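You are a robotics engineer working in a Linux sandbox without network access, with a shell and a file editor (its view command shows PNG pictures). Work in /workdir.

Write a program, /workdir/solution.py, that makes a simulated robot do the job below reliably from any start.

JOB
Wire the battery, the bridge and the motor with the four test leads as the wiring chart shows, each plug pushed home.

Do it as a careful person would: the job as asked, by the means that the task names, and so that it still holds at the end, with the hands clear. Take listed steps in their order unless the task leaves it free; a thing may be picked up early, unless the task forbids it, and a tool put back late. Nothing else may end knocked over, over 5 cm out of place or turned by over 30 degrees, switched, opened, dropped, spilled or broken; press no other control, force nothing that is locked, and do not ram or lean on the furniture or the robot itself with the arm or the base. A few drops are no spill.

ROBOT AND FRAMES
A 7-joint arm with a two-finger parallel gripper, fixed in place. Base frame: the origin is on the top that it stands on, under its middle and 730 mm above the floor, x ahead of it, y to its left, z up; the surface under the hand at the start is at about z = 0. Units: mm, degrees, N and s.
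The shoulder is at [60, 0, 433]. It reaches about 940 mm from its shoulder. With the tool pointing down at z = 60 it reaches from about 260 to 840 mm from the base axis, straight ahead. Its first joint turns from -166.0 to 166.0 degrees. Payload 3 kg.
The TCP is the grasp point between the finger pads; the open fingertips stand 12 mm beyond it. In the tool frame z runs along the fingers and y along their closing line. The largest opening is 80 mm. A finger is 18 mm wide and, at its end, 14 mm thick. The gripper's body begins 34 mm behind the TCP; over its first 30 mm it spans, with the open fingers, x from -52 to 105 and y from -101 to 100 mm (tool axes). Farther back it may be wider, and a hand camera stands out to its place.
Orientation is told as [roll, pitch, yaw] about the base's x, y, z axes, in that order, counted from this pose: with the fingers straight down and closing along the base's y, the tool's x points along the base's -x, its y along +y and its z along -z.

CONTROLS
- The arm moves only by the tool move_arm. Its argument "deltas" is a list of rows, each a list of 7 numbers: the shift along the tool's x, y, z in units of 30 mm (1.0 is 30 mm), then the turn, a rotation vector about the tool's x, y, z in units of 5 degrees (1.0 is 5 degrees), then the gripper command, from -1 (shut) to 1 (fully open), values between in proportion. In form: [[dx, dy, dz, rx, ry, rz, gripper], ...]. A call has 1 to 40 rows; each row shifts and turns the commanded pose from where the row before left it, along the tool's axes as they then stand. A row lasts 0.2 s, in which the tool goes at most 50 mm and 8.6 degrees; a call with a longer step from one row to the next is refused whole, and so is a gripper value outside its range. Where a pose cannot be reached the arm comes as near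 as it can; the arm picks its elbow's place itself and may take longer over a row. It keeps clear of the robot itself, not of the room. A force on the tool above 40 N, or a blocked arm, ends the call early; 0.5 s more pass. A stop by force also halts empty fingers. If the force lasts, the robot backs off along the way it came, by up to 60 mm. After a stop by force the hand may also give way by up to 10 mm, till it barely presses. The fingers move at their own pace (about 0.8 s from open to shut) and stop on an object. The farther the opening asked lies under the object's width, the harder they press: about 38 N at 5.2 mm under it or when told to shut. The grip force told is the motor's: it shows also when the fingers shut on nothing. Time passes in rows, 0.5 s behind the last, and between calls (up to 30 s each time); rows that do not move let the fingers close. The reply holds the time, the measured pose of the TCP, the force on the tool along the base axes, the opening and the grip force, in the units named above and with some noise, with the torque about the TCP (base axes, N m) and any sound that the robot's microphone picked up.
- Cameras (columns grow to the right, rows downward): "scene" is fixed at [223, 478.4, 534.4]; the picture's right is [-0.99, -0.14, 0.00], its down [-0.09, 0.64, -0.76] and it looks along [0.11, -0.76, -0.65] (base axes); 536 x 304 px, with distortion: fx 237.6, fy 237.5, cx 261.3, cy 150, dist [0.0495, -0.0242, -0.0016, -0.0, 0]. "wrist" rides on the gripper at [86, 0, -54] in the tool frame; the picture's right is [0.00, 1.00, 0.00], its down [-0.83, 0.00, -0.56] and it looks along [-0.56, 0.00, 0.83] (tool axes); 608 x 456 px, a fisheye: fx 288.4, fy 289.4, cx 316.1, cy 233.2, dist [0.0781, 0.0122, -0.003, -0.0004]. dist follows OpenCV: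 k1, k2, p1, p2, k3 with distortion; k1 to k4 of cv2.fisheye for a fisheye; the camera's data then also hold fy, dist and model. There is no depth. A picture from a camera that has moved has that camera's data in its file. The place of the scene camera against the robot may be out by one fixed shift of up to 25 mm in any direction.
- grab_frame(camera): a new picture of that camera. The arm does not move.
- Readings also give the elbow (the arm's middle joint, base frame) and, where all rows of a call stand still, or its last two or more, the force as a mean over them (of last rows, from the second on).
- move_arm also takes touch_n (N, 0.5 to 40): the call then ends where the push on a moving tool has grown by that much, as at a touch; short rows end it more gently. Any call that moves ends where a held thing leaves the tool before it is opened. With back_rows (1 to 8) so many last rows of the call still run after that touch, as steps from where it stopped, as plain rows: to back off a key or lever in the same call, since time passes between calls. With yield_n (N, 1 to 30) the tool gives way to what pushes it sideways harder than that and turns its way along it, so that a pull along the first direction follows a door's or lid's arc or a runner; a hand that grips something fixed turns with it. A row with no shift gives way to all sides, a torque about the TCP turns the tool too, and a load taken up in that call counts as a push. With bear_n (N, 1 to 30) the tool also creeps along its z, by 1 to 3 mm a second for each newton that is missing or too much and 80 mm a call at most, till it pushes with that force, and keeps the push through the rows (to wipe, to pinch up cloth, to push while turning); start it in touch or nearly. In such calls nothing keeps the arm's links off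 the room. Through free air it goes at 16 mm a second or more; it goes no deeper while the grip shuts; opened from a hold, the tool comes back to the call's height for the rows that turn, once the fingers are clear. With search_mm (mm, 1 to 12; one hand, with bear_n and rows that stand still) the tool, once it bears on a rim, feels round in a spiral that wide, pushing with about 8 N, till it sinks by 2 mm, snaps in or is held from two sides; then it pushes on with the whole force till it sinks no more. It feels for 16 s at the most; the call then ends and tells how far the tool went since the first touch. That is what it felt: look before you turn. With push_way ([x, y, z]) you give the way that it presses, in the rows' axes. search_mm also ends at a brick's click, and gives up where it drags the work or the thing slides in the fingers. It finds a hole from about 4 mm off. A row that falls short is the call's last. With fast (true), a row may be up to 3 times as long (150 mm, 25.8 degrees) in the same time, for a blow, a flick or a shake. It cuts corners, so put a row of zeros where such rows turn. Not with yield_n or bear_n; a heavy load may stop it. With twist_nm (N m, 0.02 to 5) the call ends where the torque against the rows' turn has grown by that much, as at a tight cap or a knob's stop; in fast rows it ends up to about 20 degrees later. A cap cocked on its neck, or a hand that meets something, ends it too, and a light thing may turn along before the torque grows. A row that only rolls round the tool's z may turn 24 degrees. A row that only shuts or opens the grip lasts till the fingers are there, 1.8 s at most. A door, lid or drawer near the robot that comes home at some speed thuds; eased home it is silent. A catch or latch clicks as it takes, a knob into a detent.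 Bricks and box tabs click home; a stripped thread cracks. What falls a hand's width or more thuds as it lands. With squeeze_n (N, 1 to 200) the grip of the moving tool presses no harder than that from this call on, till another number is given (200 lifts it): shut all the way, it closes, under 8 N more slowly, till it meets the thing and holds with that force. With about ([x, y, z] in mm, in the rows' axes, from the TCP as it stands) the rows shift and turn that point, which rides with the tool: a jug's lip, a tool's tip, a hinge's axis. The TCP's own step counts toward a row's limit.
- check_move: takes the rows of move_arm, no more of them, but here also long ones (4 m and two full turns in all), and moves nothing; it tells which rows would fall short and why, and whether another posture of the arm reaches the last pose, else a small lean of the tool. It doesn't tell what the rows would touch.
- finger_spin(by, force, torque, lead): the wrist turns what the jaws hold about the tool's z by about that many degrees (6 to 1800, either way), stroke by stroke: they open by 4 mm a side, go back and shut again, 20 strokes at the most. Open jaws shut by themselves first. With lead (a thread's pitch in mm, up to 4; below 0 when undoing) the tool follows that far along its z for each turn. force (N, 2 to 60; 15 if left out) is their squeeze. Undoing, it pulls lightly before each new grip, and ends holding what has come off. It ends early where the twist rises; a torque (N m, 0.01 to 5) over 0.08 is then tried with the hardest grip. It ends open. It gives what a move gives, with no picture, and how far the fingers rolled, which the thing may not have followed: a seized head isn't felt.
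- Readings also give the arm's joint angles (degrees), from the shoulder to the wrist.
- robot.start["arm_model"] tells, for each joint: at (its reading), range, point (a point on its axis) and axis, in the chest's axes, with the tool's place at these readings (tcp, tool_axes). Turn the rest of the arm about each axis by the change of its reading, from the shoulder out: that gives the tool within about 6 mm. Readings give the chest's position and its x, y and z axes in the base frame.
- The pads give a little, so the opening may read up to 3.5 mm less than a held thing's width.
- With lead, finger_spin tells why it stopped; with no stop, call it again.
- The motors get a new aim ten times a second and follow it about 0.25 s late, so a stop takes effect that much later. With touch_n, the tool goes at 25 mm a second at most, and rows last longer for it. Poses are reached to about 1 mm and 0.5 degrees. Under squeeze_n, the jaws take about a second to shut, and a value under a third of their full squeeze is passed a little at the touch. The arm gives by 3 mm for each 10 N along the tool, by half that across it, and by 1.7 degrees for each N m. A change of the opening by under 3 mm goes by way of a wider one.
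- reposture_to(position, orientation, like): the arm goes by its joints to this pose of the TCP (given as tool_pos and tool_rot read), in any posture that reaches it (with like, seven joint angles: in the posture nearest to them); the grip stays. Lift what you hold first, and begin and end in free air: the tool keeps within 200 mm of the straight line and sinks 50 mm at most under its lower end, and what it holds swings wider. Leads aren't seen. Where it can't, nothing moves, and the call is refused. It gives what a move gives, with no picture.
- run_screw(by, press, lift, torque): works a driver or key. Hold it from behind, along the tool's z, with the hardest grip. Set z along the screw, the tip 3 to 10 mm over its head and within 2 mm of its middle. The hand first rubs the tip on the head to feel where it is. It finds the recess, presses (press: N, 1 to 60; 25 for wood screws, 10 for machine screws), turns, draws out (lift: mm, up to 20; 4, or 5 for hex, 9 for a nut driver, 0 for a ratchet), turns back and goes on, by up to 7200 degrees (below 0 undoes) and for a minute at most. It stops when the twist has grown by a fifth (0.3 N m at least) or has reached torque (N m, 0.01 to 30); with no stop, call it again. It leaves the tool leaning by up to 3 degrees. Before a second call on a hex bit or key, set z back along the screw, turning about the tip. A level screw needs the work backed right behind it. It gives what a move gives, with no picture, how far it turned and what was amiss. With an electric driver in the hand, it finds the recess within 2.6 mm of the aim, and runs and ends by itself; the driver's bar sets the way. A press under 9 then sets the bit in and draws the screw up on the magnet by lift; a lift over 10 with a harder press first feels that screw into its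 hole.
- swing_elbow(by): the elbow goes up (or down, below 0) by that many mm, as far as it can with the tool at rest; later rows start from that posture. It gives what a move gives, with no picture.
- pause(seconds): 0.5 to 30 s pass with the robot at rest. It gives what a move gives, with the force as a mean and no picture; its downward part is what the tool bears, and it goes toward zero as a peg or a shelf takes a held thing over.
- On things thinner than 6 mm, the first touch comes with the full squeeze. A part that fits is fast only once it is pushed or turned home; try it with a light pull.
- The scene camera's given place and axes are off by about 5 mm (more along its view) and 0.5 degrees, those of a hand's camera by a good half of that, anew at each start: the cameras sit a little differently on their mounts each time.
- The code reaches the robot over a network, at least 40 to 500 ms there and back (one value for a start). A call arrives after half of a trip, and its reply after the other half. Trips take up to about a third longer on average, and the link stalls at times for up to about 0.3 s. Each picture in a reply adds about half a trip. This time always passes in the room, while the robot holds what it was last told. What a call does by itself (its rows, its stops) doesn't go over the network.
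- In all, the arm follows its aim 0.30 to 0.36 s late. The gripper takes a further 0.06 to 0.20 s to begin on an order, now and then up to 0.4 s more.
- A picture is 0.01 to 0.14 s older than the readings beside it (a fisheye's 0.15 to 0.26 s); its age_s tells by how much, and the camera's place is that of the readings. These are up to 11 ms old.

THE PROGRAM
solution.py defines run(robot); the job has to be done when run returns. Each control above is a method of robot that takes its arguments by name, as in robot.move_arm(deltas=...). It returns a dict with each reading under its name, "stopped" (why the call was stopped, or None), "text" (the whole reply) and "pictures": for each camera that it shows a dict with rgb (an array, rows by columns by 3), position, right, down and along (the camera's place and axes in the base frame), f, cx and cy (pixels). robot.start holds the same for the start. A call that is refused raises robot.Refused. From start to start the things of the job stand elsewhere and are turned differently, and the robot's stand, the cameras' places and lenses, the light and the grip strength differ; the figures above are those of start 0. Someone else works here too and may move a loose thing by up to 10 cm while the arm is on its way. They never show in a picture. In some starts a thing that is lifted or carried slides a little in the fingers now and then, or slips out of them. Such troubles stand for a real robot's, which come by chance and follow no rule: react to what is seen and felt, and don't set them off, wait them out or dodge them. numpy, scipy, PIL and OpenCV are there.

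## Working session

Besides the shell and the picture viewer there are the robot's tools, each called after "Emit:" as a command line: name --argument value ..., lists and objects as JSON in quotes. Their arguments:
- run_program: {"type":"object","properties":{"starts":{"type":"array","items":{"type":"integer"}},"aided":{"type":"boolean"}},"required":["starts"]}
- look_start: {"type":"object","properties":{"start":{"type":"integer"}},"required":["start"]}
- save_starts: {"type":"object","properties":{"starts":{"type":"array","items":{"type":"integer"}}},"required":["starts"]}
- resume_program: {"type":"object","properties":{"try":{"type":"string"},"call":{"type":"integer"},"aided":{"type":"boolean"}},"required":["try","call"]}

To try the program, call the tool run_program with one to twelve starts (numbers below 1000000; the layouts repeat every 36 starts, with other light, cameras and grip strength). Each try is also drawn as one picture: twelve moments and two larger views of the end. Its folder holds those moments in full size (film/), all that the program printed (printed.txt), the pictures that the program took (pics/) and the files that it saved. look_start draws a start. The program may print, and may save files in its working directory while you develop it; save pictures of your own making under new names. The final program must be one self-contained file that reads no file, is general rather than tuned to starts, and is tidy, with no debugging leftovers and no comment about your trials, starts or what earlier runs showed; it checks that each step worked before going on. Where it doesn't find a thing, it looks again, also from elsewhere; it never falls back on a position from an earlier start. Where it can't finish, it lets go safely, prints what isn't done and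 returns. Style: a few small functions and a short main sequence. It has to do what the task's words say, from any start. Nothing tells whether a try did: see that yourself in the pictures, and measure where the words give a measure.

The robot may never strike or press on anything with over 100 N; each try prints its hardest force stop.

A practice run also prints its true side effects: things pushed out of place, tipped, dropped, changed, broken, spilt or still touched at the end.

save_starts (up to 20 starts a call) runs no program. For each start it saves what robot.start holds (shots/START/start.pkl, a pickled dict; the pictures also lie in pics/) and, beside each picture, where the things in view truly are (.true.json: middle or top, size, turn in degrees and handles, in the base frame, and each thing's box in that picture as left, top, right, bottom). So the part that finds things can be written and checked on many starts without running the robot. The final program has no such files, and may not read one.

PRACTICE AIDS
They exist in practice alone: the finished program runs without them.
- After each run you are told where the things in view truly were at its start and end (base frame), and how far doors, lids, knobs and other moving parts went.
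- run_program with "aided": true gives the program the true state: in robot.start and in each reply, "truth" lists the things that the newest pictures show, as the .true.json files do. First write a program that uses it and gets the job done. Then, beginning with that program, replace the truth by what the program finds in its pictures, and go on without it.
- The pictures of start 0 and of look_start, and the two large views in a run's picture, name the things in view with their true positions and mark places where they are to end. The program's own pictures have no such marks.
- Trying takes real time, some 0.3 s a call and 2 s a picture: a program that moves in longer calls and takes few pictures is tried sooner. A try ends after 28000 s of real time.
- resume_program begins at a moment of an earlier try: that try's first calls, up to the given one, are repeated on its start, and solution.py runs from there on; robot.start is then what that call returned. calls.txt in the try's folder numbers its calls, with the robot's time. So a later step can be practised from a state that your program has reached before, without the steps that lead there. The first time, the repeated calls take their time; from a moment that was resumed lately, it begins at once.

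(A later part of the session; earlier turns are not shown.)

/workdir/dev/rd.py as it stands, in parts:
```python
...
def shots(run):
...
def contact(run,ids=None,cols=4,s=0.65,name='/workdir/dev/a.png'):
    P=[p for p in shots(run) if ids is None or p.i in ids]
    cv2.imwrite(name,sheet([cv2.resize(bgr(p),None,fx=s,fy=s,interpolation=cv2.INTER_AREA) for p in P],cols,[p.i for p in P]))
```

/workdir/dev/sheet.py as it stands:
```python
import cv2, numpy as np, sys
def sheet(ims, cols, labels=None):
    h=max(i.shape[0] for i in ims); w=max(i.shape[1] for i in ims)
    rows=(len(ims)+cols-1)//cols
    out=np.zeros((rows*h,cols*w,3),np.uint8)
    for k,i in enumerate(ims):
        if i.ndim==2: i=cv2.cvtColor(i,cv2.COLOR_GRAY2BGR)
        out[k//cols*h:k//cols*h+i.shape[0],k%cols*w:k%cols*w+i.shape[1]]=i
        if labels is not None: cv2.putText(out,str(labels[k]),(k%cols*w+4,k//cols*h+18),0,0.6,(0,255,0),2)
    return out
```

```bash
cd /workdir; cat src/3_bench.py src/4_see.py
```

```text
class Bench:
    """What stands and lies on the bench."""

    def __init__(self, sockets, base):
        self.sockets, self.base = dict(zip(SOCKETS, sockets)), base
        self.boxes = [(sockets[first, 0] - 26, sockets[last, 0] + 26) for first, last in ((0, 1), (2, 5), (6, 9))]
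        self.seated, self.heights, self.plugs, self.views = {}, {}, [], []
        self.failures, self.unrest, self.dice = Counter(), 0, np.random.default_rng(0)

    def anchor(self, colour):
        """The socket that already holds a plug of this colour, if any."""
        return next((name for name in self.seated if WIRING[name] == colour), None)

    def whim(self):
        """A random cost, so that what has failed is not tried in just the same way again."""
        return self.unrest * self.dice.random()

    def height(self, points):
        """How high the fixed things and the seated plugs reach under these points, with a margin."""
        x, y = points[..., 0], points[..., 1]
        height = np.maximum((y > 55) * (2 * (y - 55) + TOP), (np.hypot(x - self.base[0], y - self.base[1]) < 160) * 300)
        for left, right in self.boxes:
            height = np.maximum(height, ((x > left - 3) & (x < right + 3) & (np.abs(y) < 41)) * (TOP + 1))
            height = np.maximum(height, ((np.abs(x - (left + right) / 2) < 12) & (np.abs(y) < 60)) * 6)
        for name in self.seated:
            height = np.maximum(height, (np.hypot(x - self.sockets[name][0], y) < 13) * 84)
        return height

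    def is_clear(self, p, R, opening, wanted=None):
        """Whether the hand fits there without touching a fixed thing or another plug."""
        points = p + np.concatenate(hand_blocks(opening)) @ R.T
        low = points[points[:, 2] < 60]
        for plug in self.plugs:
            if wanted is None or gap(plug.centre, wanted.centre) > 10:
                nearest = plug.centre + np.outer(((low - plug.centre) @ plug.axis).clip(-12, 12), plug.axis)
                if ((gap(low[:, :2], nearest[:, :2]) < 7) & (low[:, 2] < nearest[:, 2] + 6)).any():
                    return False
        return (points[:, 2] > self.height(points)).all()

    def clutter(self, centre, heading, along, across, but=None):
        """The share of a rectangle's grid that the surveys show covered by leads, but for those of one colour."""
        points = centre + np.stack(np.meshgrid(along, across, [0.0]), -1)[:, :, 0] @ turn("z", heading).T
        return np.mean([np.max([view.lookup(view.tints[colour], points) for colour in COLOURS if colour != but], 0) for view in self.views])


def hand_mask(picture):
    """The pixels that show the hand itself or the lens's dark corners."""
    mask = (cv2.blur(picture.rgb.max(-1), (5, 5)) < 1).astype(np.uint8)
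    for block in hand_blocks(picture.opening)[:7]:
        uv = picture.project(picture.tcp + block @ picture.tool.T)
        if np.ptp(block[:, 1]) < 100:
            cv2.fillConvexPoly(mask, cv2.convexHull(uv.astype(np.int32)), 1)
        else:
            edge = uv[(block[:, 0] == block[:, 0].max()) & (block[:, 2] == block[:, 2].max())]
            cv2.fillPoly(mask, [np.r_[edge, [[2000, 2000], [-2000, 2000]]].astype(np.int32)], 1)
    return cv2.dilate(mask, np.ones((5, 5), np.uint8)) > 0


def tint(picture, distance):
    """Add to the picture how much each pixel looks like each lead's plastic, and where the hand hides the view."""
    def disc(width):
        return cv2.getStructuringElement(cv2.MORPH_ELLIPSE, (int(width * picture.data["f"] / distance) | 1,) * 2)

    log = np.log(picture.rgb + 12)
    r, g, b = np.moveaxis(cv2.GaussianBlur(log, (0, 0), 0.7) - np.median(log[20:280:4, 100:500:4], (0, 1)), -1, 0)
    dark = cv2.morphologyEx((r + g + b) / 3, cv2.MORPH_BLACKHAT, disc(28))
    red, blue, yellow = (r - g - 0.6 * np.abs(g - b)) / 0.5, (b - r) / 0.45, (g - b - 0.6 * np.abs(r - g)) / 0.45
    black = dark / 0.55 - 1.5 * np.maximum(np.maximum(red, blue), yellow).clip(0)
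    black = np.maximum(black, 0.8 * cv2.morphologyEx(black.clip(0, 1), cv2.MORPH_CLOSE, disc(11)) * (dark / 0.1).clip(0.5, 1))
    picture.hidden = hand_mask(picture).astype(np.float32)
    picture.tints = {colour: (1.25 * value - 0.25).clip(0, 1).astype(np.float32) * (1 - picture.hidden)
                     for colour, value in zip(COLOURS, (red, black, blue, yellow))}
    return picture


def outline():
    """Places along and across a plug, and their weights: positive on its body and tail, negative around them."""
    s, t = (v.ravel() for v in np.meshgrid(np.arange(-31.0, 28, 2), np.arange(-12.0, 12.1, 1.5)))
    inside = np.maximum(np.minimum(6.5 - np.abs(t), 15.5 - np.abs(s)), np.where(s < 0, np.where(s > -25, 3.3, 2) - np.abs(t), -9))
    weight = np.tanh(inside / 1.5) * np.exp(-inside.clip(None, 0) ** 2 / 50)
    return np.array([s ** 0, s, s * s, t, s * t]), np.where(weight > 0, weight / weight.clip(0).sum(), -weight / weight.clip(None, 0).sum())


TERMS, WEIGHTS = outline()


def likeness(views, colour, centres, axes):
    """How well plugs with these middles and axes would explain the views; 1 is a perfect match."""
    s, t = np.array([[-20, -20, 0, 0, 20, 20], [-8, 8, -8, 8, -8, 8]])
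    blend = np.linalg.pinv(np.array([s ** 0, s, s * s, t, s * t])) @ TERMS
    scores = []
    for view in views:
        across = np.cross(axes, centres - view.position)
        across /= np.linalg.norm(across, axis=-1, keepdims=True)
        corners = view.project(centres[:, None] + s[:, None] * axes[:, None] + t[:, None] * across[:, None])
        u, v = (np.moveaxis(corners, -1, 0) @ blend).astype(np.float32)
        shown, hidden = (cv2.remap(image, u, v, cv2.INTER_LINEAR, borderValue=edge) for image, edge in ((view.tints[colour], 0), (view.hidden, 1)))
        scores.append(shown @ WEIGHTS + 0.6 * hidden @ WEIGHTS.clip(0))
    return np.mean(scores, 0)


def fit_plug(views, colour, centres, axes, spread):
    """Refine the best of these guesses; spread is how far to search along x, y, z and in the axis's x, y, z."""
    random = np.random.default_rng(0)
    for shrink in (1, 1, 0.6, 0.6, 0.35, 0.35, 0.2, 0.1, 0):
        axes = axes / np.linalg.norm(axes, axis=1, keepdims=True)
        score = likeness(views, colour, centres, axes)
        plug = Plug(colour, centres[score.argmax()], axes[score.argmax()], score.max())
        steps = random.normal(size=(50, 6)) * (random.random((50, 6)) < 0.6) * spread * shrink
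        steps[0] = 0
        centres, axes = np.maximum(plug.centre + steps[:, :3], [-np.inf, -np.inf, 6]), plug.axis + steps[:, 3:]
    return plug


def plug_at(views, colour, point):
    """The plug that best explains the views near this point; it is taken to lie flat unless they speak against it."""
    ways = np.array([way(heading) + rise * UP for heading in range(0, 360, 15) for rise in (0, -0.6, 0.6)] + [-UP + [0.1, 0, 0]])
    plug = fit_plug(views, colour, np.tile(point, (len(ways), 1)), ways, [3, 3, 3, 0.15, 0.15, 0.15])
    plug = max(plug, fit_plug(views, colour, plug.centre[None], -plug.axis[None], [2, 2, 1, 0.1, 0.1, 0.1]), key=lambda fit: fit.score)
    flat = fit_plug(views, colour, plug.centre[None] * [1, 1, 0] + 6 * UP, plug.axis[None] * [1, 1, 0], [1.5, 1.5, 0, 0.07, 0.07, 0])
    return flat if plug.centre[2] < 14 and flat.score > plug.score - 0.04 else plug


def find_plugs(bench, middle):
    """The loose plugs that both views show, each where the colours of both agree on a thick body."""
    grid = np.array([patch(np.array([middle, -170, z]), 330, 2)[:, 40:-45] for z in range(6, 67, 10)], np.float32)
    sheet = grid.reshape(-1, *grid.shape[2:])
    hidden = [view.lookup(view.hidden, sheet, 1).reshape(grid.shape[:3]) for view in bench.views]
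    tints = [view.lookup(np.dstack(list(view.tints.values())), sheet).reshape(*grid.shape[:3], 4) for view in bench.views]
    free = (grid[..., 2] > bench.height(grid[0]) - 20) & (np.minimum(*hidden) < 0.5) & ((np.maximum(*hidden) < 0.5) | (grid[..., 2] < 10))
    plugs = []
    for k, colour in enumerate(COLOURS):
        thick = ndimage.gaussian_filter(np.minimum(tints[0][..., k] + hidden[0], tints[1][..., k] + hidden[1]), (0, 2, 2)) * free
        found = [plug_at(bench.views, colour, point) for point in peaks(thick, grid, 0.4, 8)]
        taken = [socket + rise * UP for socket in bench.sockets.values() for rise in (0, 15)]
        room = 2 - sum(WIRING[name] == colour for name in bench.seated)
        for plug in sorted(found, key=lambda fit: -fit.score):
            if plug.score > (0.55 if plug.centre[1] < -50 else 0.7) and room > 0 and gap(np.array(taken), plug.centre).min() > 11:
                plugs.append(plug)
                taken.append(plug.centre)
                room -= 1
    return plugs


def survey(hand, bench, middle):
    """Look at the bench around this x from two sides."""
    near = max(middle - 90, bench.base[0] + 350)
    lenses = sorted([((near, -270, 340), 8), ((near + 170, -140, 340), 28)], key=lambda view: abs(view[0][0] - hand.p[0]))
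    bench.views = [tint(hand.look_from(np.array(lens), -90, lean), 340) for lens, lean in lenses]
    bench.plugs = find_plugs(bench, middle)


def look_closely(hand, plug):
    """The plug's place as a picture from close by shows it."""
    picture = hand.look()
    centres = patch(plug.centre, 12, 2).reshape(-1, 3)
    seen = fit_plug([tint(picture, gap(picture.position, plug.centre))], plug.colour, centres, np.tile(plug.axis, (len(centres), 1)), [1, 1, 0, 0.08, 0.08, 0])
    say('close', np.round(seen.centre - plug.centre, 1), round(heading_of(seen.axis) - heading_of(plug.axis)), round(seen.score, 2))
    if seen.score < 0.55 or gap(seen.centre, plug.centre) > 6 or seen.axis @ plug.axis < 0.97:
        raise Trouble(f"the {plug.colour} plug is not where it was")
    return seen


def plug_height(picture, socket, step=0.25):
    """How far the plug in this socket stands above its seat, by its shoulders in a level view; None if none stands there."""
    across = np.cross(socket - picture.position, UP)
    z, t = np.meshgrid(np.arange(14, 56, step), np.arange(-14, 14.1, step), indexing="ij")
    view = picture.sample(socket + z[..., None] * UP + t[..., None] * across / np.linalg.norm(across))
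    unlike = view - np.median(view[(np.abs(t) < 4) & (z < 26)], 0)
    unlike = np.linalg.norm(unlike - 0.5 * unlike.mean(-1, keepdims=True), axis=-1).clip(0, 0.4) / 0.4
    z, t = np.meshgrid(np.arange(-6, 6.1, step), np.arange(-10, 10.1, step), indexing="ij")
    shoulders = ((np.abs(t) > 4.2) & (np.abs(t) < 5.6) & (np.abs(z) < 3)) * np.sign(z)
    flanks = (z < -1) * (1.0 * (np.abs(t) > 8.5) / 1.5 - (np.abs(t) < 5.5) / 5.5)
    score = cv2.matchTemplate(unlike, sum(share * part / part.clip(0).sum() for share, part in ((0.7, shoulders), (0.3, flanks))).astype(np.float32), cv2.TM_CCORR)
    row = score.max(1).argmax()
    say('hscore', round(float(score.max()), 2))
    return socket[2] - TOP + row * step - 9 if score.max() > 0.3 else None
```

```bash
cd /workdir; cat src/5_plan.py; cat src/stub.py dev/wrap.py dev/build.sh
```

```text
def grip_pose(plug, flip, skew, lean, along, aside):
    """The pose and the opening for a grip on a lying plug; shutting the fingers takes out the skew."""
    heading = heading_of(plug.axis)
    R = facing(heading + flip + skew, lean)
    tips = 9 * abs(R[2, 0]) - 12 * R[2, 2]
    p = plug.centre + along * plug.axis + aside * way(heading + 90) - 3 * R[:, 2] * [1, 1, 0] + (tips - 4.3) * UP
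    return p, R, 22 + 0.35 * abs(skew)


def hover(p, R):
    return p + 85 * UP - 45 * R[:, 2] * [1, 1, 0]


def strain_at(hand, p, R):
    """How awkward it is for the arm to come down to a pose; infinite if too awkward."""
    strain = hand.posture(p, R)[1]
    if strain < 3.5:
        strain = max(strain, hand.posture(hover(p, R), R)[1])
    return strain if strain < 3.5 else np.inf


def cheapest(bench, options, further_cost):
    """The best of some (cost, choice) pairs once their further costs are added. After failures, chance has a say."""
    best = (np.inf, None)
    for cost, choice in sorted(((cost + bench.whim(), choice) for cost, choice in options), key=lambda option: option[0]):
        if cost < best[0]:
            best = min(best, (cost + further_cost(choice), choice), key=lambda option: option[0])
    return best


def plan_grip(hand, bench, plug, manners, place=None):
    """The cost and the manner of the best grip on a plug, which must also suit the place where it is to be laid."""
    def crowding(p, R, opening):
        tips = (p + 4 * R[:, 2]) * [1, 1, 0] + (plug.centre[2] - 4) * UP
        return bench.clutter(tips, heading_of(R[:, 0]), np.arange(-10, 11, 2), np.outer([-1, 1], np.arange(2, 15, 2) + opening / 2).ravel())

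    def further_cost(manner):
        grips = [grip_pose(plug, *manner)] + ([grip_pose(place, manner[0], 0, *manner[2:])] if place else [])
        return np.mean([strain_at(hand, p, R) for p, R, _ in grips]) if all(bench.is_clear(*grip, plug) for grip in grips) else np.inf

    costs = [10 * crowding(*grip_pose(plug, *manner)) + np.abs(manner) @ [0, 1 / 15, 1 / 25, 1 / 20, 1 / 6] + 4 * (1 - plug.score) for manner in manners]
    return cheapest(bench, zip(costs, manners), further_cost)


def free_place(hand, bench, plug, tail, lengths):
    """A clear place near the plug where it would lie ready for the leaning grip, with its lead trailing toward tail."""
    def further_cost(place):
        p, R, opening = grip_pose(place, *LEANING[0])
        return strain_at(hand, p, R) if bench.is_clear(p, R, opening, plug) else np.inf

    options = []
    for length, heading in product(lengths, range(-180, 180, 8)):
        centre = tail * [1, 1, 0] + length * way(heading) + 6 * UP
        if -380 < centre[1] < -130 and gap(centre, bench.base) > 320:
            clutter = bench.clutter(centre, heading, np.arange(-45, 40, 3), np.arange(-36, 37, 3), plug.colour)
            options.append((100 * clutter + gap(centre, plug.centre) / 100 + max(0, 210 + centre[1]) / 30, Plug(plug.colour, centre, way(heading), 1)))
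    return cheapest(bench, options, further_cost)[1] or Plug(plug.colour, np.array([250.0, -220.0, 6.0]), way(-90), 1)


def plan_shift(hand, bench, plug):
    """The cost of laying a plug ready for the leaning grip, the manner of the grip from above, and the place."""
    anchor = bench.anchor(plug.colour)
    tail, lengths = (bench.sockets[anchor], range(200, 281, 20)) if anchor else (plug.centre - 130 * plug.axis, range(130, 271, 20))
    place = free_place(hand, bench, plug, tail, lengths)
    cost, manner = plan_grip(hand, bench, plug, UPRIGHT, place)
    return cost + gap(plug.centre, place.centre) / 100, manner, place


def plan_seat(hand, bench, socket, held):
    """The hand's pose when the held plug is home; held is the middle of its body in the tool's axes.

    A lead loops down behind its plug. For its first plug the hand is turned, to keep that loop from the socket.
    """
    def pose(heading):
        R = facing(heading, -45)
        return bench.sockets[socket] + 15 * UP - R @ held, R

    def further_cost(heading):
        p, R = pose(heading)
        return strain_at(hand, p, R) if bench.is_clear(p - 4 * UP, R, 20) else np.inf

    liked = -90 if bench.anchor(WIRING[socket]) else -50
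    heading = cheapest(bench, [(abs(heading - liked) / 25, heading) for heading in range(-130, -49, 10)], further_cost)[1]
    return pose(heading or -90)


_look = Hand.look
def _look2(hand):
    picture = _look(hand)
    hand.robot.log[-1][1].update(origin=hand.origin, frame=hand.frame, mount=hand.mount)
    return picture
Hand.look = _look2
_find = find_plugs
def find_plugs(bench, middle):
    ROBOT[0].log[-1][1].update(sockets=np.array(list(bench.sockets.values())), seated=set(bench.seated))
    return _find(bench, middle)
ROBOT = []
_run0 = run
def run(robot):
    ROBOT[:] = [robot]
    _run0(robot)


import pickle as _pk, time as _tm
class _Rec:
    def __init__(s, r): s.r=r; s.start=r.start; s.Refused=r.Refused; s.log=[('start',{},r.start)]; s.f=open('trace.txt','w'); s.t=_tm.time()
    def say(s,*a): print(*a,file=s.f,flush=True)
    def __getattr__(s,n):
        def call(**k):
            try: r=getattr(s.r,n)(**k)
            except s.Refused as e:
                s.say(n,'REFUSED',e); raise
            s.log.append((n,k,r))
            o={a:b for a,b in k.items() if a not in('deltas','position','orientation','like')}
            if 'tool_pos' in r: s.say(f"{len(s.log)-1} {r['clock']} {n[:4]}{len(k.get('deltas',[])) or ''} {o or ''} {r['tool_pos']} {r['tool_rot']} F{r['wrist_force']} w{r['width']}/{r['gripper_force']:.0f} q{np.round(r['joint angles']).astype(int).tolist()} {(r['stopped'] or '')[:70]}".replace(', ',','), {a:b for a,b in r.items() if a not in s.start and 'joints allow' not in a and 'stops so' not in a} or '')
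            else: s.say(len(s.log)-1,n,o or '',r['text'][:150])
            return r
        return call
_run=run
def run(robot):
    global say
    r=_Rec(robot); say=r.say
    try: _run(r)
    finally:
        r.say('real',_tm.time()-r.t)
        _pk.dump(r.log,open('log.pkl','wb'))
cd /workdir/src; cat [0-9]_*.py stub.py ../dev/wrap.py > ../solution.py; python -m py_compile ../solution.py
```

```bash
cd /workdir; cat src/6_act.py
```

```text
def shut_on_plug(hand):
    hand.grip(0)
    if not 8 < hand.width < 13:
        raise Trouble("the fingers did not close on the plug")


def check_hold(hand):
    if hand.width < 8:
        raise Trouble("the plug slipped out")


def take(hand, plug, manner):
    """Look at the plug from close by and grip it; return the height of its middle."""
    p, R, opening = grip_pose(plug, *manner)
    hand.travel(hover(p, R), R)
    hand.grip(opening)
    p, R, _ = grip_pose(look_closely(hand, plug), *manner)
    if not hand.move(p + 25 * UP, R) or (not hand.move(p, step=2.5, touch_n=5) and hand.p[2] > p[2] + 3.5):
        raise Trouble("something is in the fingers' way")
    shut_on_plug(hand)
    hand.look()


def lift(hand, height):
    hand.move(hand.aim[0] * [1, 1, 0] + height * UP, step=20)
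    check_hold(hand)


def lay_down(hand, place, manner):
    """Bring the held plug down pin first, so that its lead trails behind it, and let go."""
    p, R, _ = grip_pose(place, manner[0], 0, *manner[2:])
    hand.travel(hover(p, R), R)
    hand.move(p - 25 * place.axis + 50 * UP)
    hand.move(p - 8 * place.axis + 14 * UP)
    hand.move(p + UP, step=2.5, touch_n=4)
    hand.grip(26)
    hand.move(hover(p, R))


def lay_out(hand, bench, socket, p, R):
    """Lift the whole lead by the held plug, and let its other end down in the open in front of the socket."""
    front = Plug(WIRING[socket], bench.sockets[socket] - [30, 250, 0], way(-90), 1)
    place = free_place(hand, bench, front, bench.sockets[socket], [250])
    above = (place.centre + 80 * way(heading_of(R[:, 0]))) * [1, 1, 0]
    say('lay out', place.centre.round(), round(heading_of(R[:, 0])))
    lift(hand, 220)
    hand.travel(above + 400 * UP, R)
    hand.move(above + 300 * UP)
    hand.move(hover(p, R))


def push_home(hand, p, R):
    """Push the held plug down until it snaps. Where its pin lands beside the hole, stand it up by a little and try again."""
    for tilt, back, aside in ((0, 0, 0), (-5, 0.5, 0), (6, 0, 0), (-5, 4, 0), (11, 0, 0), (0, 0, 3), (0, 0, -3), (-5, 8, 0)):
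        aim = p - back * way(heading_of(R[:, 0])) + aside * R[:, 1], R @ turn("y", tilt)
        hand.move(aim[0] + 24 * UP, aim[1], step=2.5, touch_n=15)
        error = ((hand.p - hand.aim[0]) * [1, 1, 0]).clip(-1.5, 1.5)
        if tilt == aside == 0: hand.look()
        hand.heard = ""
        hand.move(aim[0] - error + 21 * UP)
        hand.move(aim[0] - error - 12 * UP, step=1.2, touch_n=20)
        say('push', tilt, back, aside, round(hand.p[2] - p[2], 1), hand.heard)
        if "snap" not in hand.heard and hand.p[2] < p[2] + 8:
            hand.move(hand.aim[0] - 24 * UP, step=1.2, touch_n=32)
            say('harder', round(hand.p[2] - p[2], 1), hand.heard)
        check_hold(hand)
        if "snap" in hand.heard:
            return
    raise Trouble("the plug did not go home")


def viewpoint(p, R):
    return p + 70 * way(heading_of(R[:, 0])) + 35 * UP


def unplug(hand, bench, socket):
    """From the viewpoint, take a plug out of its socket."""
    p, R = bench.seated.pop(socket)
    hand.grip(30)
    hand.move(p + 2 * UP, step=4, touch_n=10)
    hand.grip(0)
    hand.move(hand.aim[0] + 30 * UP, step=3)
    lift(hand, 130)


def inspect(hand, bench, socket):
    """From the viewpoint, see that a plug stands as low as the others; one that does not is taken out."""
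    height = plug_height(hand.look(), bench.sockets[socket])
    usual = np.median([*bench.heights.values(), 0])
    say('height', socket, height, round(usual, 1))
    if height is None or height > usual + 1.3 + 1 / (1 + len(bench.heights)):
        unplug(hand, bench, socket)
        raise Trouble(f"the plug in {socket} is not home")
    bench.heights[socket] = height
    hand.move(hover(hand.aim[0], hand.aim[1]))


def plug_in(hand, bench, socket, held):
    """Carry the held plug to the socket, push it home and see that it is."""
    p, R = plan_seat(hand, bench, socket, held)
    if bench.anchor(WIRING[socket]):
        lift(hand, 130)
    else:
        lay_out(hand, bench, socket, p, R)
    hand.travel(hover(p, R), R)
    hand.move(p + 60 * UP)
    hand.move(p + 36 * UP)
    push_home(hand, p, R)
    hand.look()
    hand.grip(22)
    bench.seated[socket] = p, R
    hand.move(viewpoint(p, R), R, step=8)
    inspect(hand, bench, socket)


def revisit(hand, bench, socket):
    p, R = bench.seated[socket]
    hand.travel(hover(viewpoint(p, R), R), R)
    hand.move(viewpoint(p, R))


def work_on(hand, bench, socket):
    """Look at the bench and take the next step for this socket: plug a plug in, lay one ready, or lay its lead out anew."""
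    colour = WIRING[socket]
    survey(hand, bench, (170 if colour in ("red", "black") else 330) + 60 * (bench.whim() - bench.whim()))
    say('plugs', *[f"{t.colour[:3]}{np.round(t.centre).astype(int)}{heading_of(t.axis):.0f}/{t.score:.2f}" for t in bench.plugs])
    plugs, nothing = [plug for plug in bench.plugs if plug.colour == colour], (np.inf, None, None, None)
    flat = [plug for plug in plugs if plug.centre[2] < 11 and abs(plug.axis[2]) < 0.2]
    cost, manner, plug, *_ = min([nothing] + [(*plan_grip(hand, bench, plug, LEANING), plug) for plug in flat], key=lambda plan: plan[0])
    if cost < 8:
        say('pick', plug.centre.round(), round(heading_of(plug.axis)), manner[1], manner[4], round(cost, 1))
        take(hand, plug, manner)
        return plug_in(hand, bench, socket, (8 * way(heading_of(hand.R[:, 0])) + (plug.centre[2] - hand.p[2]) * UP) @ hand.R)
    cost, manner, place, plug = min([nothing] + [(*plan_shift(hand, bench, plug), plug) for plug in plugs], key=lambda plan: plan[0])
    if manner:
        say('shift', np.round(plug.centre), round(heading_of(plug.axis)), '->', place.centre.round(), round(heading_of(place.axis)), manner, round(cost, 1))
        take(hand, plug, manner)
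        lift(hand, 90)
        return lay_down(hand, place, manner)
    anchor = bench.anchor(colour)
    if not anchor or not bench.failures[socket]:
        raise Trouble(f"no loose {colour} plug was found within reach")
    p, R = bench.seated[anchor]
    revisit(hand, bench, anchor)
    unplug(hand, bench, anchor)
    check_hold(hand)
    plug_in(hand, bench, anchor, (bench.sockets[anchor] + 15 * UP - p) @ R)


def let_go(hand, bench, socket):
    """Lay a plug that is still held on the bench, and raise the open hand."""
    if hand.opening == 0 and hand.width > 8 and hand.p[2] > 30:
        hand.move(hand.p * [1, 1, 0] + max(130, hand.p[2]) * UP)
        tail = bench.sockets[bench.anchor(WIRING[socket]) or socket]
        place = free_place(hand, bench, Plug(WIRING[socket], hand.p, UP, 1), tail, range(200, 281, 20))
        with suppress(Trouble):
            lay_down(hand, place, LEANING[0])
    hand.grip(30)
    hand.move(hand.p * [1, 1, 0] + max(150, hand.p[2]) * UP)


def run(robot):
    hand = Hand(robot)
    bench = find_bench(hand)
    checked = set()
    for _ in range(60):
        todo = [name for name in WIRING if name not in bench.seated] or [name for name in SOCKETS if name in WIRING and name not in checked]
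        if not todo or sum(bench.failures.values()) > 10:
            break
        socket = min(todo, key=lambda name: bench.failures[name] // 5)
        bench.unrest = min(bench.failures[socket], 2)
        say('==', socket)
        try:
            if socket in bench.seated:
                revisit(hand, bench, socket)
                inspect(hand, bench, socket)
                checked.add(socket)
            else:
                checked.clear()
                work_on(hand, bench, socket)
        except Trouble as trouble:
            say('TROUBLE', trouble)
            bench.failures[socket] += 1
            let_go(hand, bench, socket)
    hand.grip(80)
    hand.look_from(np.array([260, -160, 380]), -90, 10)
    print(len(checked), len(bench.seated), sum(bench.failures.values()))
```

View /workdir/start0/pics/000_scene.png

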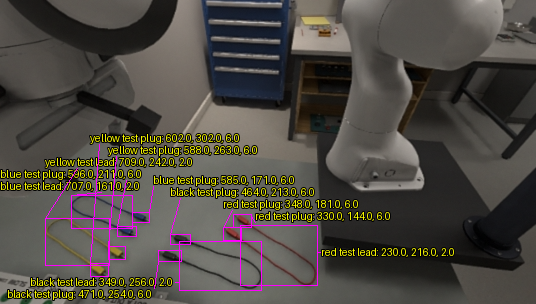

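```bash
cd /workdir; ls; ls dev; cat dev/rd.py; cat dev/tr.py; cat dev/inh.py; cat dev/seat.py; ls runs 2>/dev/null | tail -30
```

```text
__pycache__
dev
pics
runs
shots
solution.py
src
start0
a.png
act_v2.py
b.png
base.py
build.sh
cam.py
core.py
e1.py
e2.py
inh.py
kin.py
lay.pkl
lay.py
m2.py
mast.py
rd.py
reach.py
s0.png
s1.png
s2.png
seat.py
sh.py
sh2.py
sheet.py
sock.py
t1.py
t2.py
tp.py
tq.py
tr.py
tr.sh
w0.png
w1.png
wrap.py
import pickle, sys, numpy as np, cv2
sys.path.insert(0,'/workdir/dev')
from sheet import sheet
import glob
def lib():
    import types
    m=types.ModuleType('lib'); m.say=lambda *a:None
    exec(''.join(open(f).read() for f in sorted(glob.glob('/workdir/src/[0-9]_*.py'))),m.__dict__)
    return m
L=lib(); globals().update({k:v for k,v in L.__dict__.items() if not k.startswith('__')})
def load(run): return pickle.load(open(f'/workdir/runs/{run}/log.pkl','rb'))
def shots(run):
    out=[]; log=load(run); info=[k for n,k,r in log if 'sockets' in k]
    for i,(n,k,r) in enumerate(log):
        if 'tool_pos' in r: last=r
        if n=='grab_frame' and 'wrist' in r['pictures'] and 'frame' in k:
            o,F=k['origin'],k['frame']; d=dict(r['pictures']['wrist']); d['position']=d['position']-o
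            d.update({key:d[key]@F for key in ('position','right','down','along')})
            p=Picture(d,F.T@turn('xyz',last['tool_rot'])@DOWN,k['mount'],(last['tool_pos']-o)@F,last['width']); p.i=i; p.k=k; p.run=run
            p.true=[Plug(t['name'].split()[0],(np.array(t['centre'])-o)@F-2*way(t['yaw']+90)@F,way(t['yaw']+90)@F,t['tilt']) for t in r.get('truth') or [] if 'plug' in t['name']]
            p.truth=r.get('truth'); out.append(p)
    return out
def bgr(p,g=0.75): return (255*(p.rgb[...,::-1]/255)**g).astype(np.uint8)
def contact(run,ids=None,cols=4,s=0.65,name='/workdir/dev/a.png'):
    P=[p for p in shots(run) if ids is None or p.i in ids]
    cv2.imwrite(name,sheet([cv2.resize(bgr(p),None,fx=s,fy=s,interpolation=cv2.INTER_AREA) for p in P],cols,[p.i for p in P]))
import sys,re
# condensed trace: only blocks that are not plain successes, unless -a
every='-a' in sys.argv
for r in [a for a in sys.argv[1:] if a!='-a']:
    print('---',r); blocks=[]; n='0'
    for l in open(f'/workdir/runs/{r}/trace.txt'):
        l=l.strip()
        if l[:1].isdigit():
            n=l.split()[0]
            if 'stopped' in l and 'changed by as much' not in l and blocks: blocks[-1].append('!'+n+l[l.index('] ',l.index(' q[')):][1:45])
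            continue
        l=re.sub(r'np.float64|(?<=\.\d\d)\d+|\.(?=[ \]])','',l); l=re.sub(r' +',' ',l).replace('[ ','[').replace(' ]',']').replace(', ',',')
        if l.startswith('=='): blocks.append([f'{n}{l[2:]}'])
        elif blocks and not l.startswith(('plugs','hscore')) and not (l.startswith('close') and float(l.split()[-1])>.75 and not every): blocks[-1].append(l.replace('TROUBLE','T:').replace('push 0 0 0','push').replace('height ','h '))
    for b in blocks:
        t='|'.join(b)
        if every or 'T:' in t or '!' in t or 'harder' in t or t.count('push')>1: print(t[:330])
from rd import *
np.set_printoptions(suppress=True,precision=1,linewidth=200)
X=np.array([0,42,168,210,252,294,408,450,492,534])
for run in sys.argv[1:]:
    log=load(run); k0=[k for n,k,r in log if 'sockets' in k][0]; o,F,S=k0['origin'],k0['frame'],k0['sockets']
    P=shots(run); seat={}
    for p in P:
        for t in p.truth or []:
            if 'plug' in t['name'] and t['tilt']<2 and t['centre'][2]<54:
                c=(np.array(t['centre'])-o)@F; j=gap(S[:,:2],c[:2]).argmin(); seat[j]=c-S[j]
    print(run,'mount',k0['mount'],'socket err',np.mean(list(seat.values()),0),np.std(list(seat.values()),0))
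    tr=open(f'/workdir/runs/{run}/trace.txt').read().split('\n'); out=[]
    for p in P:
        if 8<p.opening<13 and p.truth:
            T=[((((np.array(t['centre'])-o)@F)-p.tcp)@p.tool,t) for t in p.truth if 'plug' in t['name']]
            if not T: continue
            v,t=min(T,key=lambda a:np.linalg.norm(a[0])); lean=np.degrees(np.arcsin(p.tool[2,0]))
            if abs(abs(lean)-45)>3 or (lean<0 and p.tcp[2]<80): continue
            s=(v[0]+v[2])*.7071; n=(v[2]-v[0])*.7071
            if lean>0: out.append(f"\n  {p.i}:{t['name'][:3]} z{p.tcp[2]:.1f} s{s:.1f} n{n:.1f} t{t['tilt']}")
            else:
                j=gap(S[:,:2],p.tcp[:2]).argmin(); h=heading_of(p.tool[:,0]); e=(p.tcp+p.tool@v-S[j]-seat.get(j,0))@turn('z',h)
                k=[k for k,l in enumerate(tr) if l.startswith(f'{p.i} ')][0]; res=[l for l in tr[k:] if l.startswith('push')][0].split()[4:]
                out.append(f"-> s{s:.1f} n{n:.1f} y{v[1]:.1f} t{t['tilt']} h{h:.0f} e{e[:2]} {' '.join(res)}")
    print(*out)
from rd import *
X=np.array([0,42,168,210,252,294,408,450,492,534])
for run in sys.argv[1:]:
    hist={}
    log=load(run); k0=[k for n,k,r in log if 'sockets' in k][0]; o,F=k0['origin'],k0['frame']
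    for i,(n,k,r) in enumerate(log):
        if n=='grab_frame':
            for t in r.get('truth') or []:
                if 'plug' in t['name'] and t['tilt']<30:
                    c=(np.array(t['centre'])-o)@F; j=np.abs(X-c[0]).argmin()
                    if abs(X[j]-c[0])<8 and abs(c[1])<8 and c[2]<70:
                        h=hist.setdefault(SOCKETS[j],[]); v=(int(c[2]),t['tilt'])
                        if not h or h[-1][1]!=v: h.append((i,v))
    print(run)
    for s,h in hist.items(): print('  ',s,' '.join(f'{i}:{z}/{t}' for i,(z,t) in h))
009_start19
009_start7
010_start17
010_start35
010_start7
011_start2
011_start7
012_start22
012_start35
012_start7
013_start17
013_start22
013_start35
013_start7
014_start0
014_start13
014_start19
014_start28
014_start4
014_start9
015_start0
015_start13
015_start19
015_start21
015_start27
015_start28
015_start34
015_start4
015_start5
015_start9
```

```bash
cd /workdir/dev; python tr.py 015_start13 015_start28 015_start4 -a | cut -c1-260; ls ../runs/015_start13 ../runs/015_start13/film; sed -n 18,75p ../runs/015_start13/trace.txt | cut -c1-200
```

```text
--- 015_start13
12 IN+|shift [176 -226 6] 19 -> [147 -359 6] -44 (0,0,0,0,0) 2.3|close [0.5 0.2 0] -1 0.96
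30 IN+|pick [147 -361 6] -47 -12 0 4.6|close [0.5 1.2 0] 1 0.97|lay out [126 -246 6] -50|push 3.6 snap|h IN+ 2.42 0.0|T: the plug in IN+ is not home
75 IN+|shift [122 -205 12] -84 -> [62 -220 6] -108 (180,0,0,-8,0) 3.2|close [0.5 0.6 0] 1 0.79
97 IN+|pick [129 -226 6] -114 0 0 2.5|close [0.8 1.1 0] 1 0.97|lay out [126 -246 6] -50|push 0.4 snap|h IN+ -0.82 0.0
125 +12 V|pick [148 -233 9] -32 -12 0 4.6|close [0.1 0 0] 0 0.96|push 10.2|push -5 0.5 0 9.7|push 6 0 0 10.4|push -5 4 0 2.6|harder -2.5|push 11 0 0 6.9|!163 stopped in row 19: the force on the tool pa|harder -7.3|push 0 0 3 -6.1|!167 stopped in row 9: the for
186 +12 V|pick [101 -228 6] -67 0 0 4.2|close [0.4 -0.2 0] 0 0.87|push 13.9|push -5 0.5 0 12.0|push 6 0 0 13.7|push -5 4 0 2.1|!218 stopped in row 14: the force on the tool pa|harder -7.6|push 11 0 0 -4.9|harder -6.7|push 0 0 3 -7.4|!226 stopped in row 8: the 
245 +12 V|pick [209 -140 6] 108 12 -3 7.6|close [0.8 0.9 0] 0 0.74|reposture_to REFUSED it found no way there; nothing moved|T: the arm did not get to its place
268 +12 V|shift [188 -195 6] -153 -> [195 -239 6] -84 (0,0,0,0,3) 4.5|close [2.4 1.9 0] 3 0.84|T: the fingers did not close on the plug
280 +12 V|pick [185 -193 6] -152 -24 3 6.0|close [1.3 1.5 0] 0 0.77|push 7.7|harder -7.5 snap|h +12 V -0.07 -0.4
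306 IN-|pick [131 -196 6] -7 -12 0 5.1|close [0.3 0.8 0] 0 0.79|lay out [168 -246 6] -50|push 15.4|push -5 0.5 0 0.9 snap|h IN- -0.82 -0.1
340 0 V|pick [225 -252 6] -84 0 -3 3.9|close [0 0.4 0] 0 0.82|push 15.2|push -5 0.5 0 0.6 snap|h 0 V -0.82 -0.5
371 OUT A|pick [265 -247 6] 157 0 0 2.5|close [0.1 0.9 0] 0 0.96|lay out [314 -243 6] -50|push 14.5|push -5 0.5 0 -0.1 snap|h OUT A -0.41 -0.8
402 SLOW|pick [328 -257 6] -63 0 0 2.9|close [0 0.8 0] -1 0.92|push 0.8 snap|h SLOW -0.57 -0.6
427 OUT B|pick [247 -157 6] 148 0 0 2.5|close [0.5 0 0] 0 0.96|lay out [287 -250 6] -50|push 0.4 snap|h OUT B -0.66 -0.6
455 COMMON|pick [275 -220 6] -82 24 0 4.4|close [0.9 0.5 0] 0 0.96|push -0.1 snap|h COMMON -0.82 -0.6
480 +12 V|h +12 V -0.82 -0.7
485 0 V|h 0 V -1.07 -0.8
489 IN+|h IN+ -9.32 -0.8
493 IN-|h IN- -0.82 -0.8
497 OUT A|h OUT A -0.66 -0.8
501 OUT B|h OUT B -1.41 -0.8
505 SLOW|h SLOW -0.82 -0.8
509 COMMON|h COMMON -1.07 -0.8|real 3823.25
--- 015_start28
12 IN+|pick [223 -228 6] -32 0 0 3.1|close [0.3 0.3 0] 1 0.97|lay out [124 -246 6] -50|push 13.2|push -5 0.5 0 12.3|push 6 0 0 14.0|push -5 4 0 12.3|push 11 0 0 14.5|push 0 0 3 13.2|push 0 0 -3 13.0|push -5 8 0 12.0|T: the plug did not go home
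68 IN+|shift [118 -217 6] -126 -> [110 -236 6] -124 (180,0,0,0,0) 2.2|close [-1.2 -1.4 0] 1 0.66
87 IN+|pick [115 -234 6] -132 0 0 2.9|close [0.6 -0.3 0] 0 0.87|lay out [58 -225 6] -50|push -1.1 snap|h IN+ -0.93 0.0
115 +12 V|pick [86 -218 6] -148 0 0 2.4|close [0.3 -0.2 0] 1 0.97|push -0.1 snap|h +12 V 0.06 -0.5
141 IN-|shift [102 -93 6] 26 -> [100 -210 6] -28 (0,0,0,0,0) 1.9|close [-2.3 0 0] 0 0.68
161 IN-|pick [101 -209 6] -26 0 0 3.7|close [-0.7 -0.5 0] 0 0.81|lay out [166 -246 6] -50|push 14.3|push -5 0.5 0 -0.4 snap|h IN- -1.18 0.0
194 0 V|pick [197 -201 6] -104 12 0 3.5|close [-0.2 -0 0] 0 0.82|push -1.0 snap|h 0 V -0.68 -0.5
221 OUT A|shift [367 -237 6] -155 -> [354 -291 6] -140 (0,-25,0,-8,3) 4.3|close [0.4 -0.4 0] 0 0.96|T: something is in the fingers' way
233 OUT A|shift [366 -237 6] -155 -> [340 -273 6] -148 (0,-25,0,-8,0) 4.8|close [1 0.1 0] 0 0.96|T: something is in the fingers' way
244 OUT A|shift [367 -237 6] -155 -> [371 -309 6] -132 (0,-25,20,-8,3) 5.3|close [0.3 -0.1 0] 0 0.96
262 OUT A|pick [371 -314 6] -133 0 0 2.9|close [-0 0 0] 0 0.9|lay out [242 -250 6] -60|push -1.0 snap|h OUT A -0.76 -0.7
289 SLOW|pick [237 -267 6] -78 0 0 2.7|close [0 -0.4 0] 0 0.9|push -0.0 snap|h SLOW -0.43 -0.7
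314 OUT B|pick [265 -162 6] -179 0 0 2.4|close [-0.5 -0.5 0] 0 0.96|lay out [284 -250 6] -50|push 14.2|push -5 0.5 0 4.5|!341 stopped in row 12: the force on the tool pa|harder 1.8|push 6 0 0 14.1|push -5 4 0 12.2|push 11 0 0 14.2|push 0 0 3 13.2|push 0 0 -3 1
369 OUT B|pick [256 -199 6] -69 -24 0 4.8|close [-0.3 -1.2 0] 0 0.97|lay out [353 -243 6] -50|push 12.5|push -5 0.5 0 -1.7 snap|h OUT B -0.51 -0.7
399 COMMON|pick [379 -239 6] -84 0 0 2.6|close [-0.2 -0.1 0] 0 0.95|push 0.9 snap|h COMMON -0.93 -0.6
424 +12 V|h +12 V -0.68 -0.7
429 0 V|h 0 V -0.43 -0.7
433 IN+|h IN+ -0.68 -0.7
437 IN-|h IN- -0.93 -0.7
441 OUT A|h OUT A -0.26 -0.7
445 OUT B|h OUT B -1.01 -0.5
449 SLOW|h SLOW -0.93 -0.7
453 COMMON|h COMMON -0.68 -0.7|real 2971.01
--- 015_start4
12 IN+|pick [258 -191 6] -19 0 0 4.0|close [0.2 -0.1 0] 1 0.98|lay out [125 -246 6] -50|push 14.6|push -5 0.5 0 3.3 snap|h IN+ 2.80 0.0|T: the plug in IN+ is not home
60 IN+|pick [95 -231 6] -126 0 0 2.8|close [0.2 -0.1 0] 1 0.98|lay out [195 -249 6] -50|push 13.9|push -5 0.5 0 -0.4 snap|h IN+ 0.55 0.0
90 +12 V|pick [207 -238 6] -59 -12 0 3.6|close [0 -0.1 0] 0 0.98|push 0.5 snap|h +12 V -0.44 0.3
118 IN-|pick [133 -105 6] -18 0 0 3.7|close [-0.3 0.7 0] 0 0.79|lay out [167 -246 6] -50|push 14.6|push -5 0.5 0 0.5 snap|h IN- 0.55 0.0
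152 0 V|pick [198 -260 6] -79 0 0 3.4|close [-0 0.1 0] 0 0.81|push 0.4 snap|h 0 V 0.05 0.3
179 OUT A|pick [278 -143 6] 169 0 0 2.4|close [-0.3 -0.1 0] 0 0.96|lay out [244 -250 6] -50|push 12.8|push -5 0.5 0 -1.6 snap|h OUT A 0.02 0.1
210 SLOW|pick [262 -208 6] -99 12 0 3.3|close [0 -0.2 0] 0 0.89|push 1.2 snap|h SLOW 0.05 0.0
235 OUT B|shift [379 -151 6] -180 -> [336 -228 6] -156 (0,0,0,0,0) 1.2|close [-0.2 0.2 0] 0 0.95
254 OUT B|pick [336 -227 6] -163 0 0 2.4|close [-1 0.1 0] -1 0.97|lay out [286 -250 6] -50|push 13.5|push -5 0.5 0 -0.6 snap|h OUT B -0.47 0.1
285 COMMON|pick [286 -278 6] -72 0 0 2.9|close [-0.1 0 0] 1 0.96|push 1.1 snap|h COMMON -0.69 0.0
310 +12 V|h +12 V -0.19 0.0
315 0 V|h 0 V -0.19 0.0
319 IN+|h IN+ 0.30 0.0
323 IN-|h IN- 0.30 0.0
327 OUT A|h OUT A 0.02 0.0
331 OUT B|h OUT B -0.47 0.0
335 SLOW|h SLOW 0.05 0.0
339 COMMON|h COMMON -0.19 0.0|real 2859.63
../runs/015_start13:
calls.txt
film
film.png
log.pkl
pics
printed.txt
solution.py
trace.txt

../runs/015_start13/film:
00_0s.png
01_53s.png
02_91s.png
03_116s.png
04_165s.png
05_231s.png
06_326s.png
07_463s.png
08_645s.png
09_755s.png
10_888s.png
11_991s.png
plugs red[ 176 -226    6]19/0.93 red[ 190 -266    6]19/0.93 bla[ 126 -122    6]21/0.93 bla[112 -82   6]20/0.89 blu[ 266 -248    6]158/0.89 blu[ 282 -209    6]158/0.86 yel[ 242 -159    6]151/0.92 yel[ 
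shift [ 176. -226.    6.] 19 -> [ 147. -359.    6.] -44 (0, 0, 0, 0, 0) 2.3
17 40.0 repo  [390.8,-168.4,99.0] [0.1,-0.2,154.4] F[0.3,0.3,-0.1] w79.9/0 q[-43,25,6,153,-46,4,-146]  
18 41.8 move2  [390.7,-168.3,99.0] [0.1,-0.2,154.3] F[-0.3,0.4,0.2] w21.8/0 q[-43,25,6,153,-46,4,-146]  {'mean force': [-0.06, 0.21, -0.11]}
19 grab_frame {'camera': 'wrist'} taken
close [0.5 0.2 0. ] -1 0.96
20 43.8 move5  [391.9,-168.0,37.8] [-0.2,0.1,153.8] F[-0.4,0.1,-0.8] w21.8/0 q[-28,38,-8,146,-51,-7,-138]  
21 46.8 move11 {'touch_n': 5} [391.2,-168.3,13.7] [-0.2,0.1,153.8] F[0.2,0.7,-0.5] w21.8/0 q[-24,43,-12,144,-50,-10,-137]  
22 48.5 move2  [391.2,-168.3,13.7] [-0.2,0.1,153.8] F[0.4,-0.5,-0.9] w11.2/26 q[-24,43,-12,144,-50,-10,-137]  {'mean force': [-0.07, -0.23, -0.21]}
23 grab_frame {'camera': 'wrist'} taken
24 50.1 move4  [390.3,-168.7,88.7] [-0.2,0.1,153.8] F[0.1,0.1,-0.7] w11.2/26 q[-42,27,4,152,-50,2,-142]  
25 52.5 repo  [275.9,-241.9,98.8] [-0.1,-0.1,91.0] F[-0.6,-0.4,-0.1] w11.6/26 q[-64,24,1,156,-72,0,-83]  
26 53.9 move3  [274.9,-217.3,64.3] [-0.1,-0.1,91.1] F[-0.5,0.6,0.8] w11.6/26 q[-60,33,-1,147,-110,-1,-42]  
27 55.2 move3  [275.7,-234.0,27.6] [-0.1,0.0,91.1] F[0.3,1.6,-0.5] w11.6/26 q[-66,41,3,140,-116,2,-38]  
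28 57.3 move7 {'touch_n': 4} [276.1,-241.9,14.0] [-0.1,-0.1,91.1] F[-0.3,0.7,0.2] w11.6/26 q[-66,43,3,138,-117,2,-38]  
29 58.6 move2  [276.1,-241.9,13.9] [-0.1,-0.1,91.1] F[1.0,-0.4,0.6] w26.3/0 q[-66,43,3,138,-117,2,-38]  {'mean force': [0.09, -0.03, -0.35]}
30 60.7 move6  [275.2,-242.6,98.9] [-0.1,-0.1,91.1] F[0.1,-0.1,0.1] w26.3/0 q[-62,24,-1,157,-69,-1,-85]  
== IN+
31 62.4 repo  [329.0,-177.6,186.7] [1.5,12.3,67.2] F[-0.4,-0.2,-0.6] w26.3/0 q[-40,-1,4,167,-43,18,-61]  
32 64.0 repo  [382.7,-112.7,274.8] [-0.2,8.0,44.8] F[-0.4,0.1,0.5] w26.3/0 q[-17,-17,0,163,-12,38,-53]  
33 grab_frame {'camera': 'wrist'} taken
34 66.5 repo  [575.3,-160.9,251.4] [0.0,28.1,44.8] F[0.4,-0.8,0.4] w26.3/0 q[-9,22,-2,116,-26,61,-39]  
35 grab_frame {'camera': 'wrist'} taken
plugs red[ 189 -265    6]12/0.93 red[ 147 -361    6]-47/0.93 bla[ 127 -121    6]22/0.93 bla[112 -82   6]20/0.89 blu[ 267 -248    6]158/0.89 blu[ 282 -209    6]158/0.85 yel[ 242 -159    6]151/0.92 yel[
pick [ 147. -361.    6.] -47 -12 0 4.6
36 72.7 repo  [429.4,-183.7,176.4] [-7.7,46.7,52.7] F[-0.6,0.2,-1.0] w26.3/0 q[-13,18,1,141,-60,55,-17]  
37 74.7 repo  [282.7,-206.5,101.5] [0.1,45.2,75.8] F[-0.2,0.0,0.2] w26.3/0 q[-22,22,-4,158,-103,44,1]  
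38 75.8 move2  [282.9,-206.5,101.5] [0.2,45.2,75.7] F[-0.6,-0.6,-0.1] w26.3/0 q[-22,22,-4,158,-102,44,1]  {'mean force': [-0.04, -0.05, -0.07]}
39 grab_frame {'camera': 'wrist'} taken
close [0.5 1.2 0. ] 1 0.97
40 77.8 move5  [276.6,-237.3,41.5] [-0.4,45.2,76.6] F[-0.1,0.8,-0.6] w26.3/0 q[-25,36,-6,150,-114,44,10]  
41 80.5 move10 {'touch_n': 5} [276.4,-236.3,15.8] [-0.4,45.1,76.6] F[0.0,0.0,-0.1] w26.3/0 q[-25,42,-6,147,-116,45,13]  
42 82.0 move2  [276.3,-236.2,15.9] [-0.4,45.1,76.6] F[-0.1,-1.0,1.4] w11.8/25 q[-25,42,-6,147,-116,45,13]  {'mean force': [-0.13, 0.16, 0.55]}
43 grab_frame {'camera': 'wrist'} taken
lay out [ 126. -246.    6.] -50
44 85.1 move11  [276.2,-236.2,220.1] [-0.4,45.1,76.6] F[0.1,-0.2,0.4] w11.8/26 q[-24,-8,-11,169,-92,42,-27]  
45 87.0 repo  [290.7,-233.8,264.7] [19.4,43.0,73.8] F[-0.3,0.5,-0.2] w11.7/26 q[-23,-8,-3,159,-53,60,-52]  
46 88.7 repo  [304.4,-232.4,310.0] [34.0,19.1,70.1] F[-0.6,-0.2,-0.3] w11.7/26 q[-30,-7,-1,146,-23,75,-83]  
47 91.2 repo  [333.2,-227.1,399.7] [-0.3,-44.9,85.0] F[0.2,-0.4,-0.4] w11.7/26 q[-53,-10,-2,136,27,91,-149]  
48 93.3 move7  [334.0,-227.4,299.7] [-0.2,-44.9,85.0] F[-0.3,-0.3,-0.2] w11.7/26 q[-51,0,-3,141,29,77,-155]  
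49 98.4 move22  [542.8,-45.8,148.1] [-0.2,-44.9,85.0] F[-0.4,-0.2,0.1] w11.7/26 q[-33,30,16,129,52,48,-148]  
50 99.8 repo  [542.7,-46.6,147.5] [0.4,-44.8,84.5] F[-0.3,-0.2,1.3] w11.7/26 q[-22,29,5,128,56,52,-150]  
51 101.1 move3  [545.3,-15.1,122.5] [-0.3,-44.9,85.0] F[-0.2,-0.8,-0.2] w11.7/26 q[-21,32,8,128,61,48,-152]  
52 102.2 move2  [545.3,-14.0,99.0] [-0.3,-44.9,85.0] F[1.3,-0.2,0.1] w11.7/26 q[-21,36,8,126,62,46,-154]  
53 103.9 move5 {'touch_n': 15} [545.3,-14.3,86.5] [-0.3,-44.9,85.1] F[0.5,0.3,-0.4] w11.7/26 q[-21,38,8,125,62,45,-155]  
54 grab_frame {'camera': 'wrist'} taken
55 105.0 move1  [545.4,-14.6,83.3] [-0.3,-44.9,85.0] F[1.3,0.3,-0.6] w11.7/26 q[-21,39,8,125,62,45,-155]  
56 110.4 move28 {'touch_n': 20} [545.8,-14.7,66.3] [-0.4,-45.5,85.4] F[-1.0,0.4,6.6] w11.7/26 q[-21,42,8,123,63,46,-157] stopped in row 24: the force on the tool changed by as much as was ask {'heard'
push 0 0 0 3.6 snap
57 grab_frame {'camera': 'wrist'} taken
58 112.3 move2  [545.8,-14.7,66.2] [-0.4,-45.4,85.3] F[0.3,0.1,0.2] w22.3/0 q[-21,42,8,123,63,46,-157]  {'mean force': [0.18, 0.15, -0.12]}
59 115.0 move10  [538.0,-83.9,97.2] [0.2,-44.8,84.5] F[0.4,0.1,0.4] w22.3/0 q[-24,38,3,123,56,52,-155]  
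60 grab_frame {'camera': 'wrist'} taken
hscore 0.59
height IN+ 2.4204101548611945 0.0
61 116.4 move2  [538.0,-83.8,97.3] [0.1,-44.3,84.5] F[-0.4,0.2,0.2] w30.4/0 q[-24,37,3,123,56,51,-155]  {'mean force': [0.24, 0.13, -0.19]}
62 121.2 move20 {'touch_n': 10} [544.0,-15.6,63.4] [0.1,-44.4,84.5] F[0.6,0.3,0.9] w30.4/0 q[-21,42,8,123,63,44,-156]  
63 122.7 move2  [544.7,-16.0,63.5] [-0.2,-44.3,84.7] F[2.1,-0.1,-0.2] w11.1/26 q[-21,42,8,123,63,44,-157]  {'mean force': [1.8, -0.72, 0.05]}
```

```bash
cd /workdir/dev; python -c "
from rd import *
contact('015_start13',[43,54,57,60]+[p.i for p in shots('015_start13') if 100<p.i<150],cols=3,s=0.9)
"
```

```text
(no output)
```

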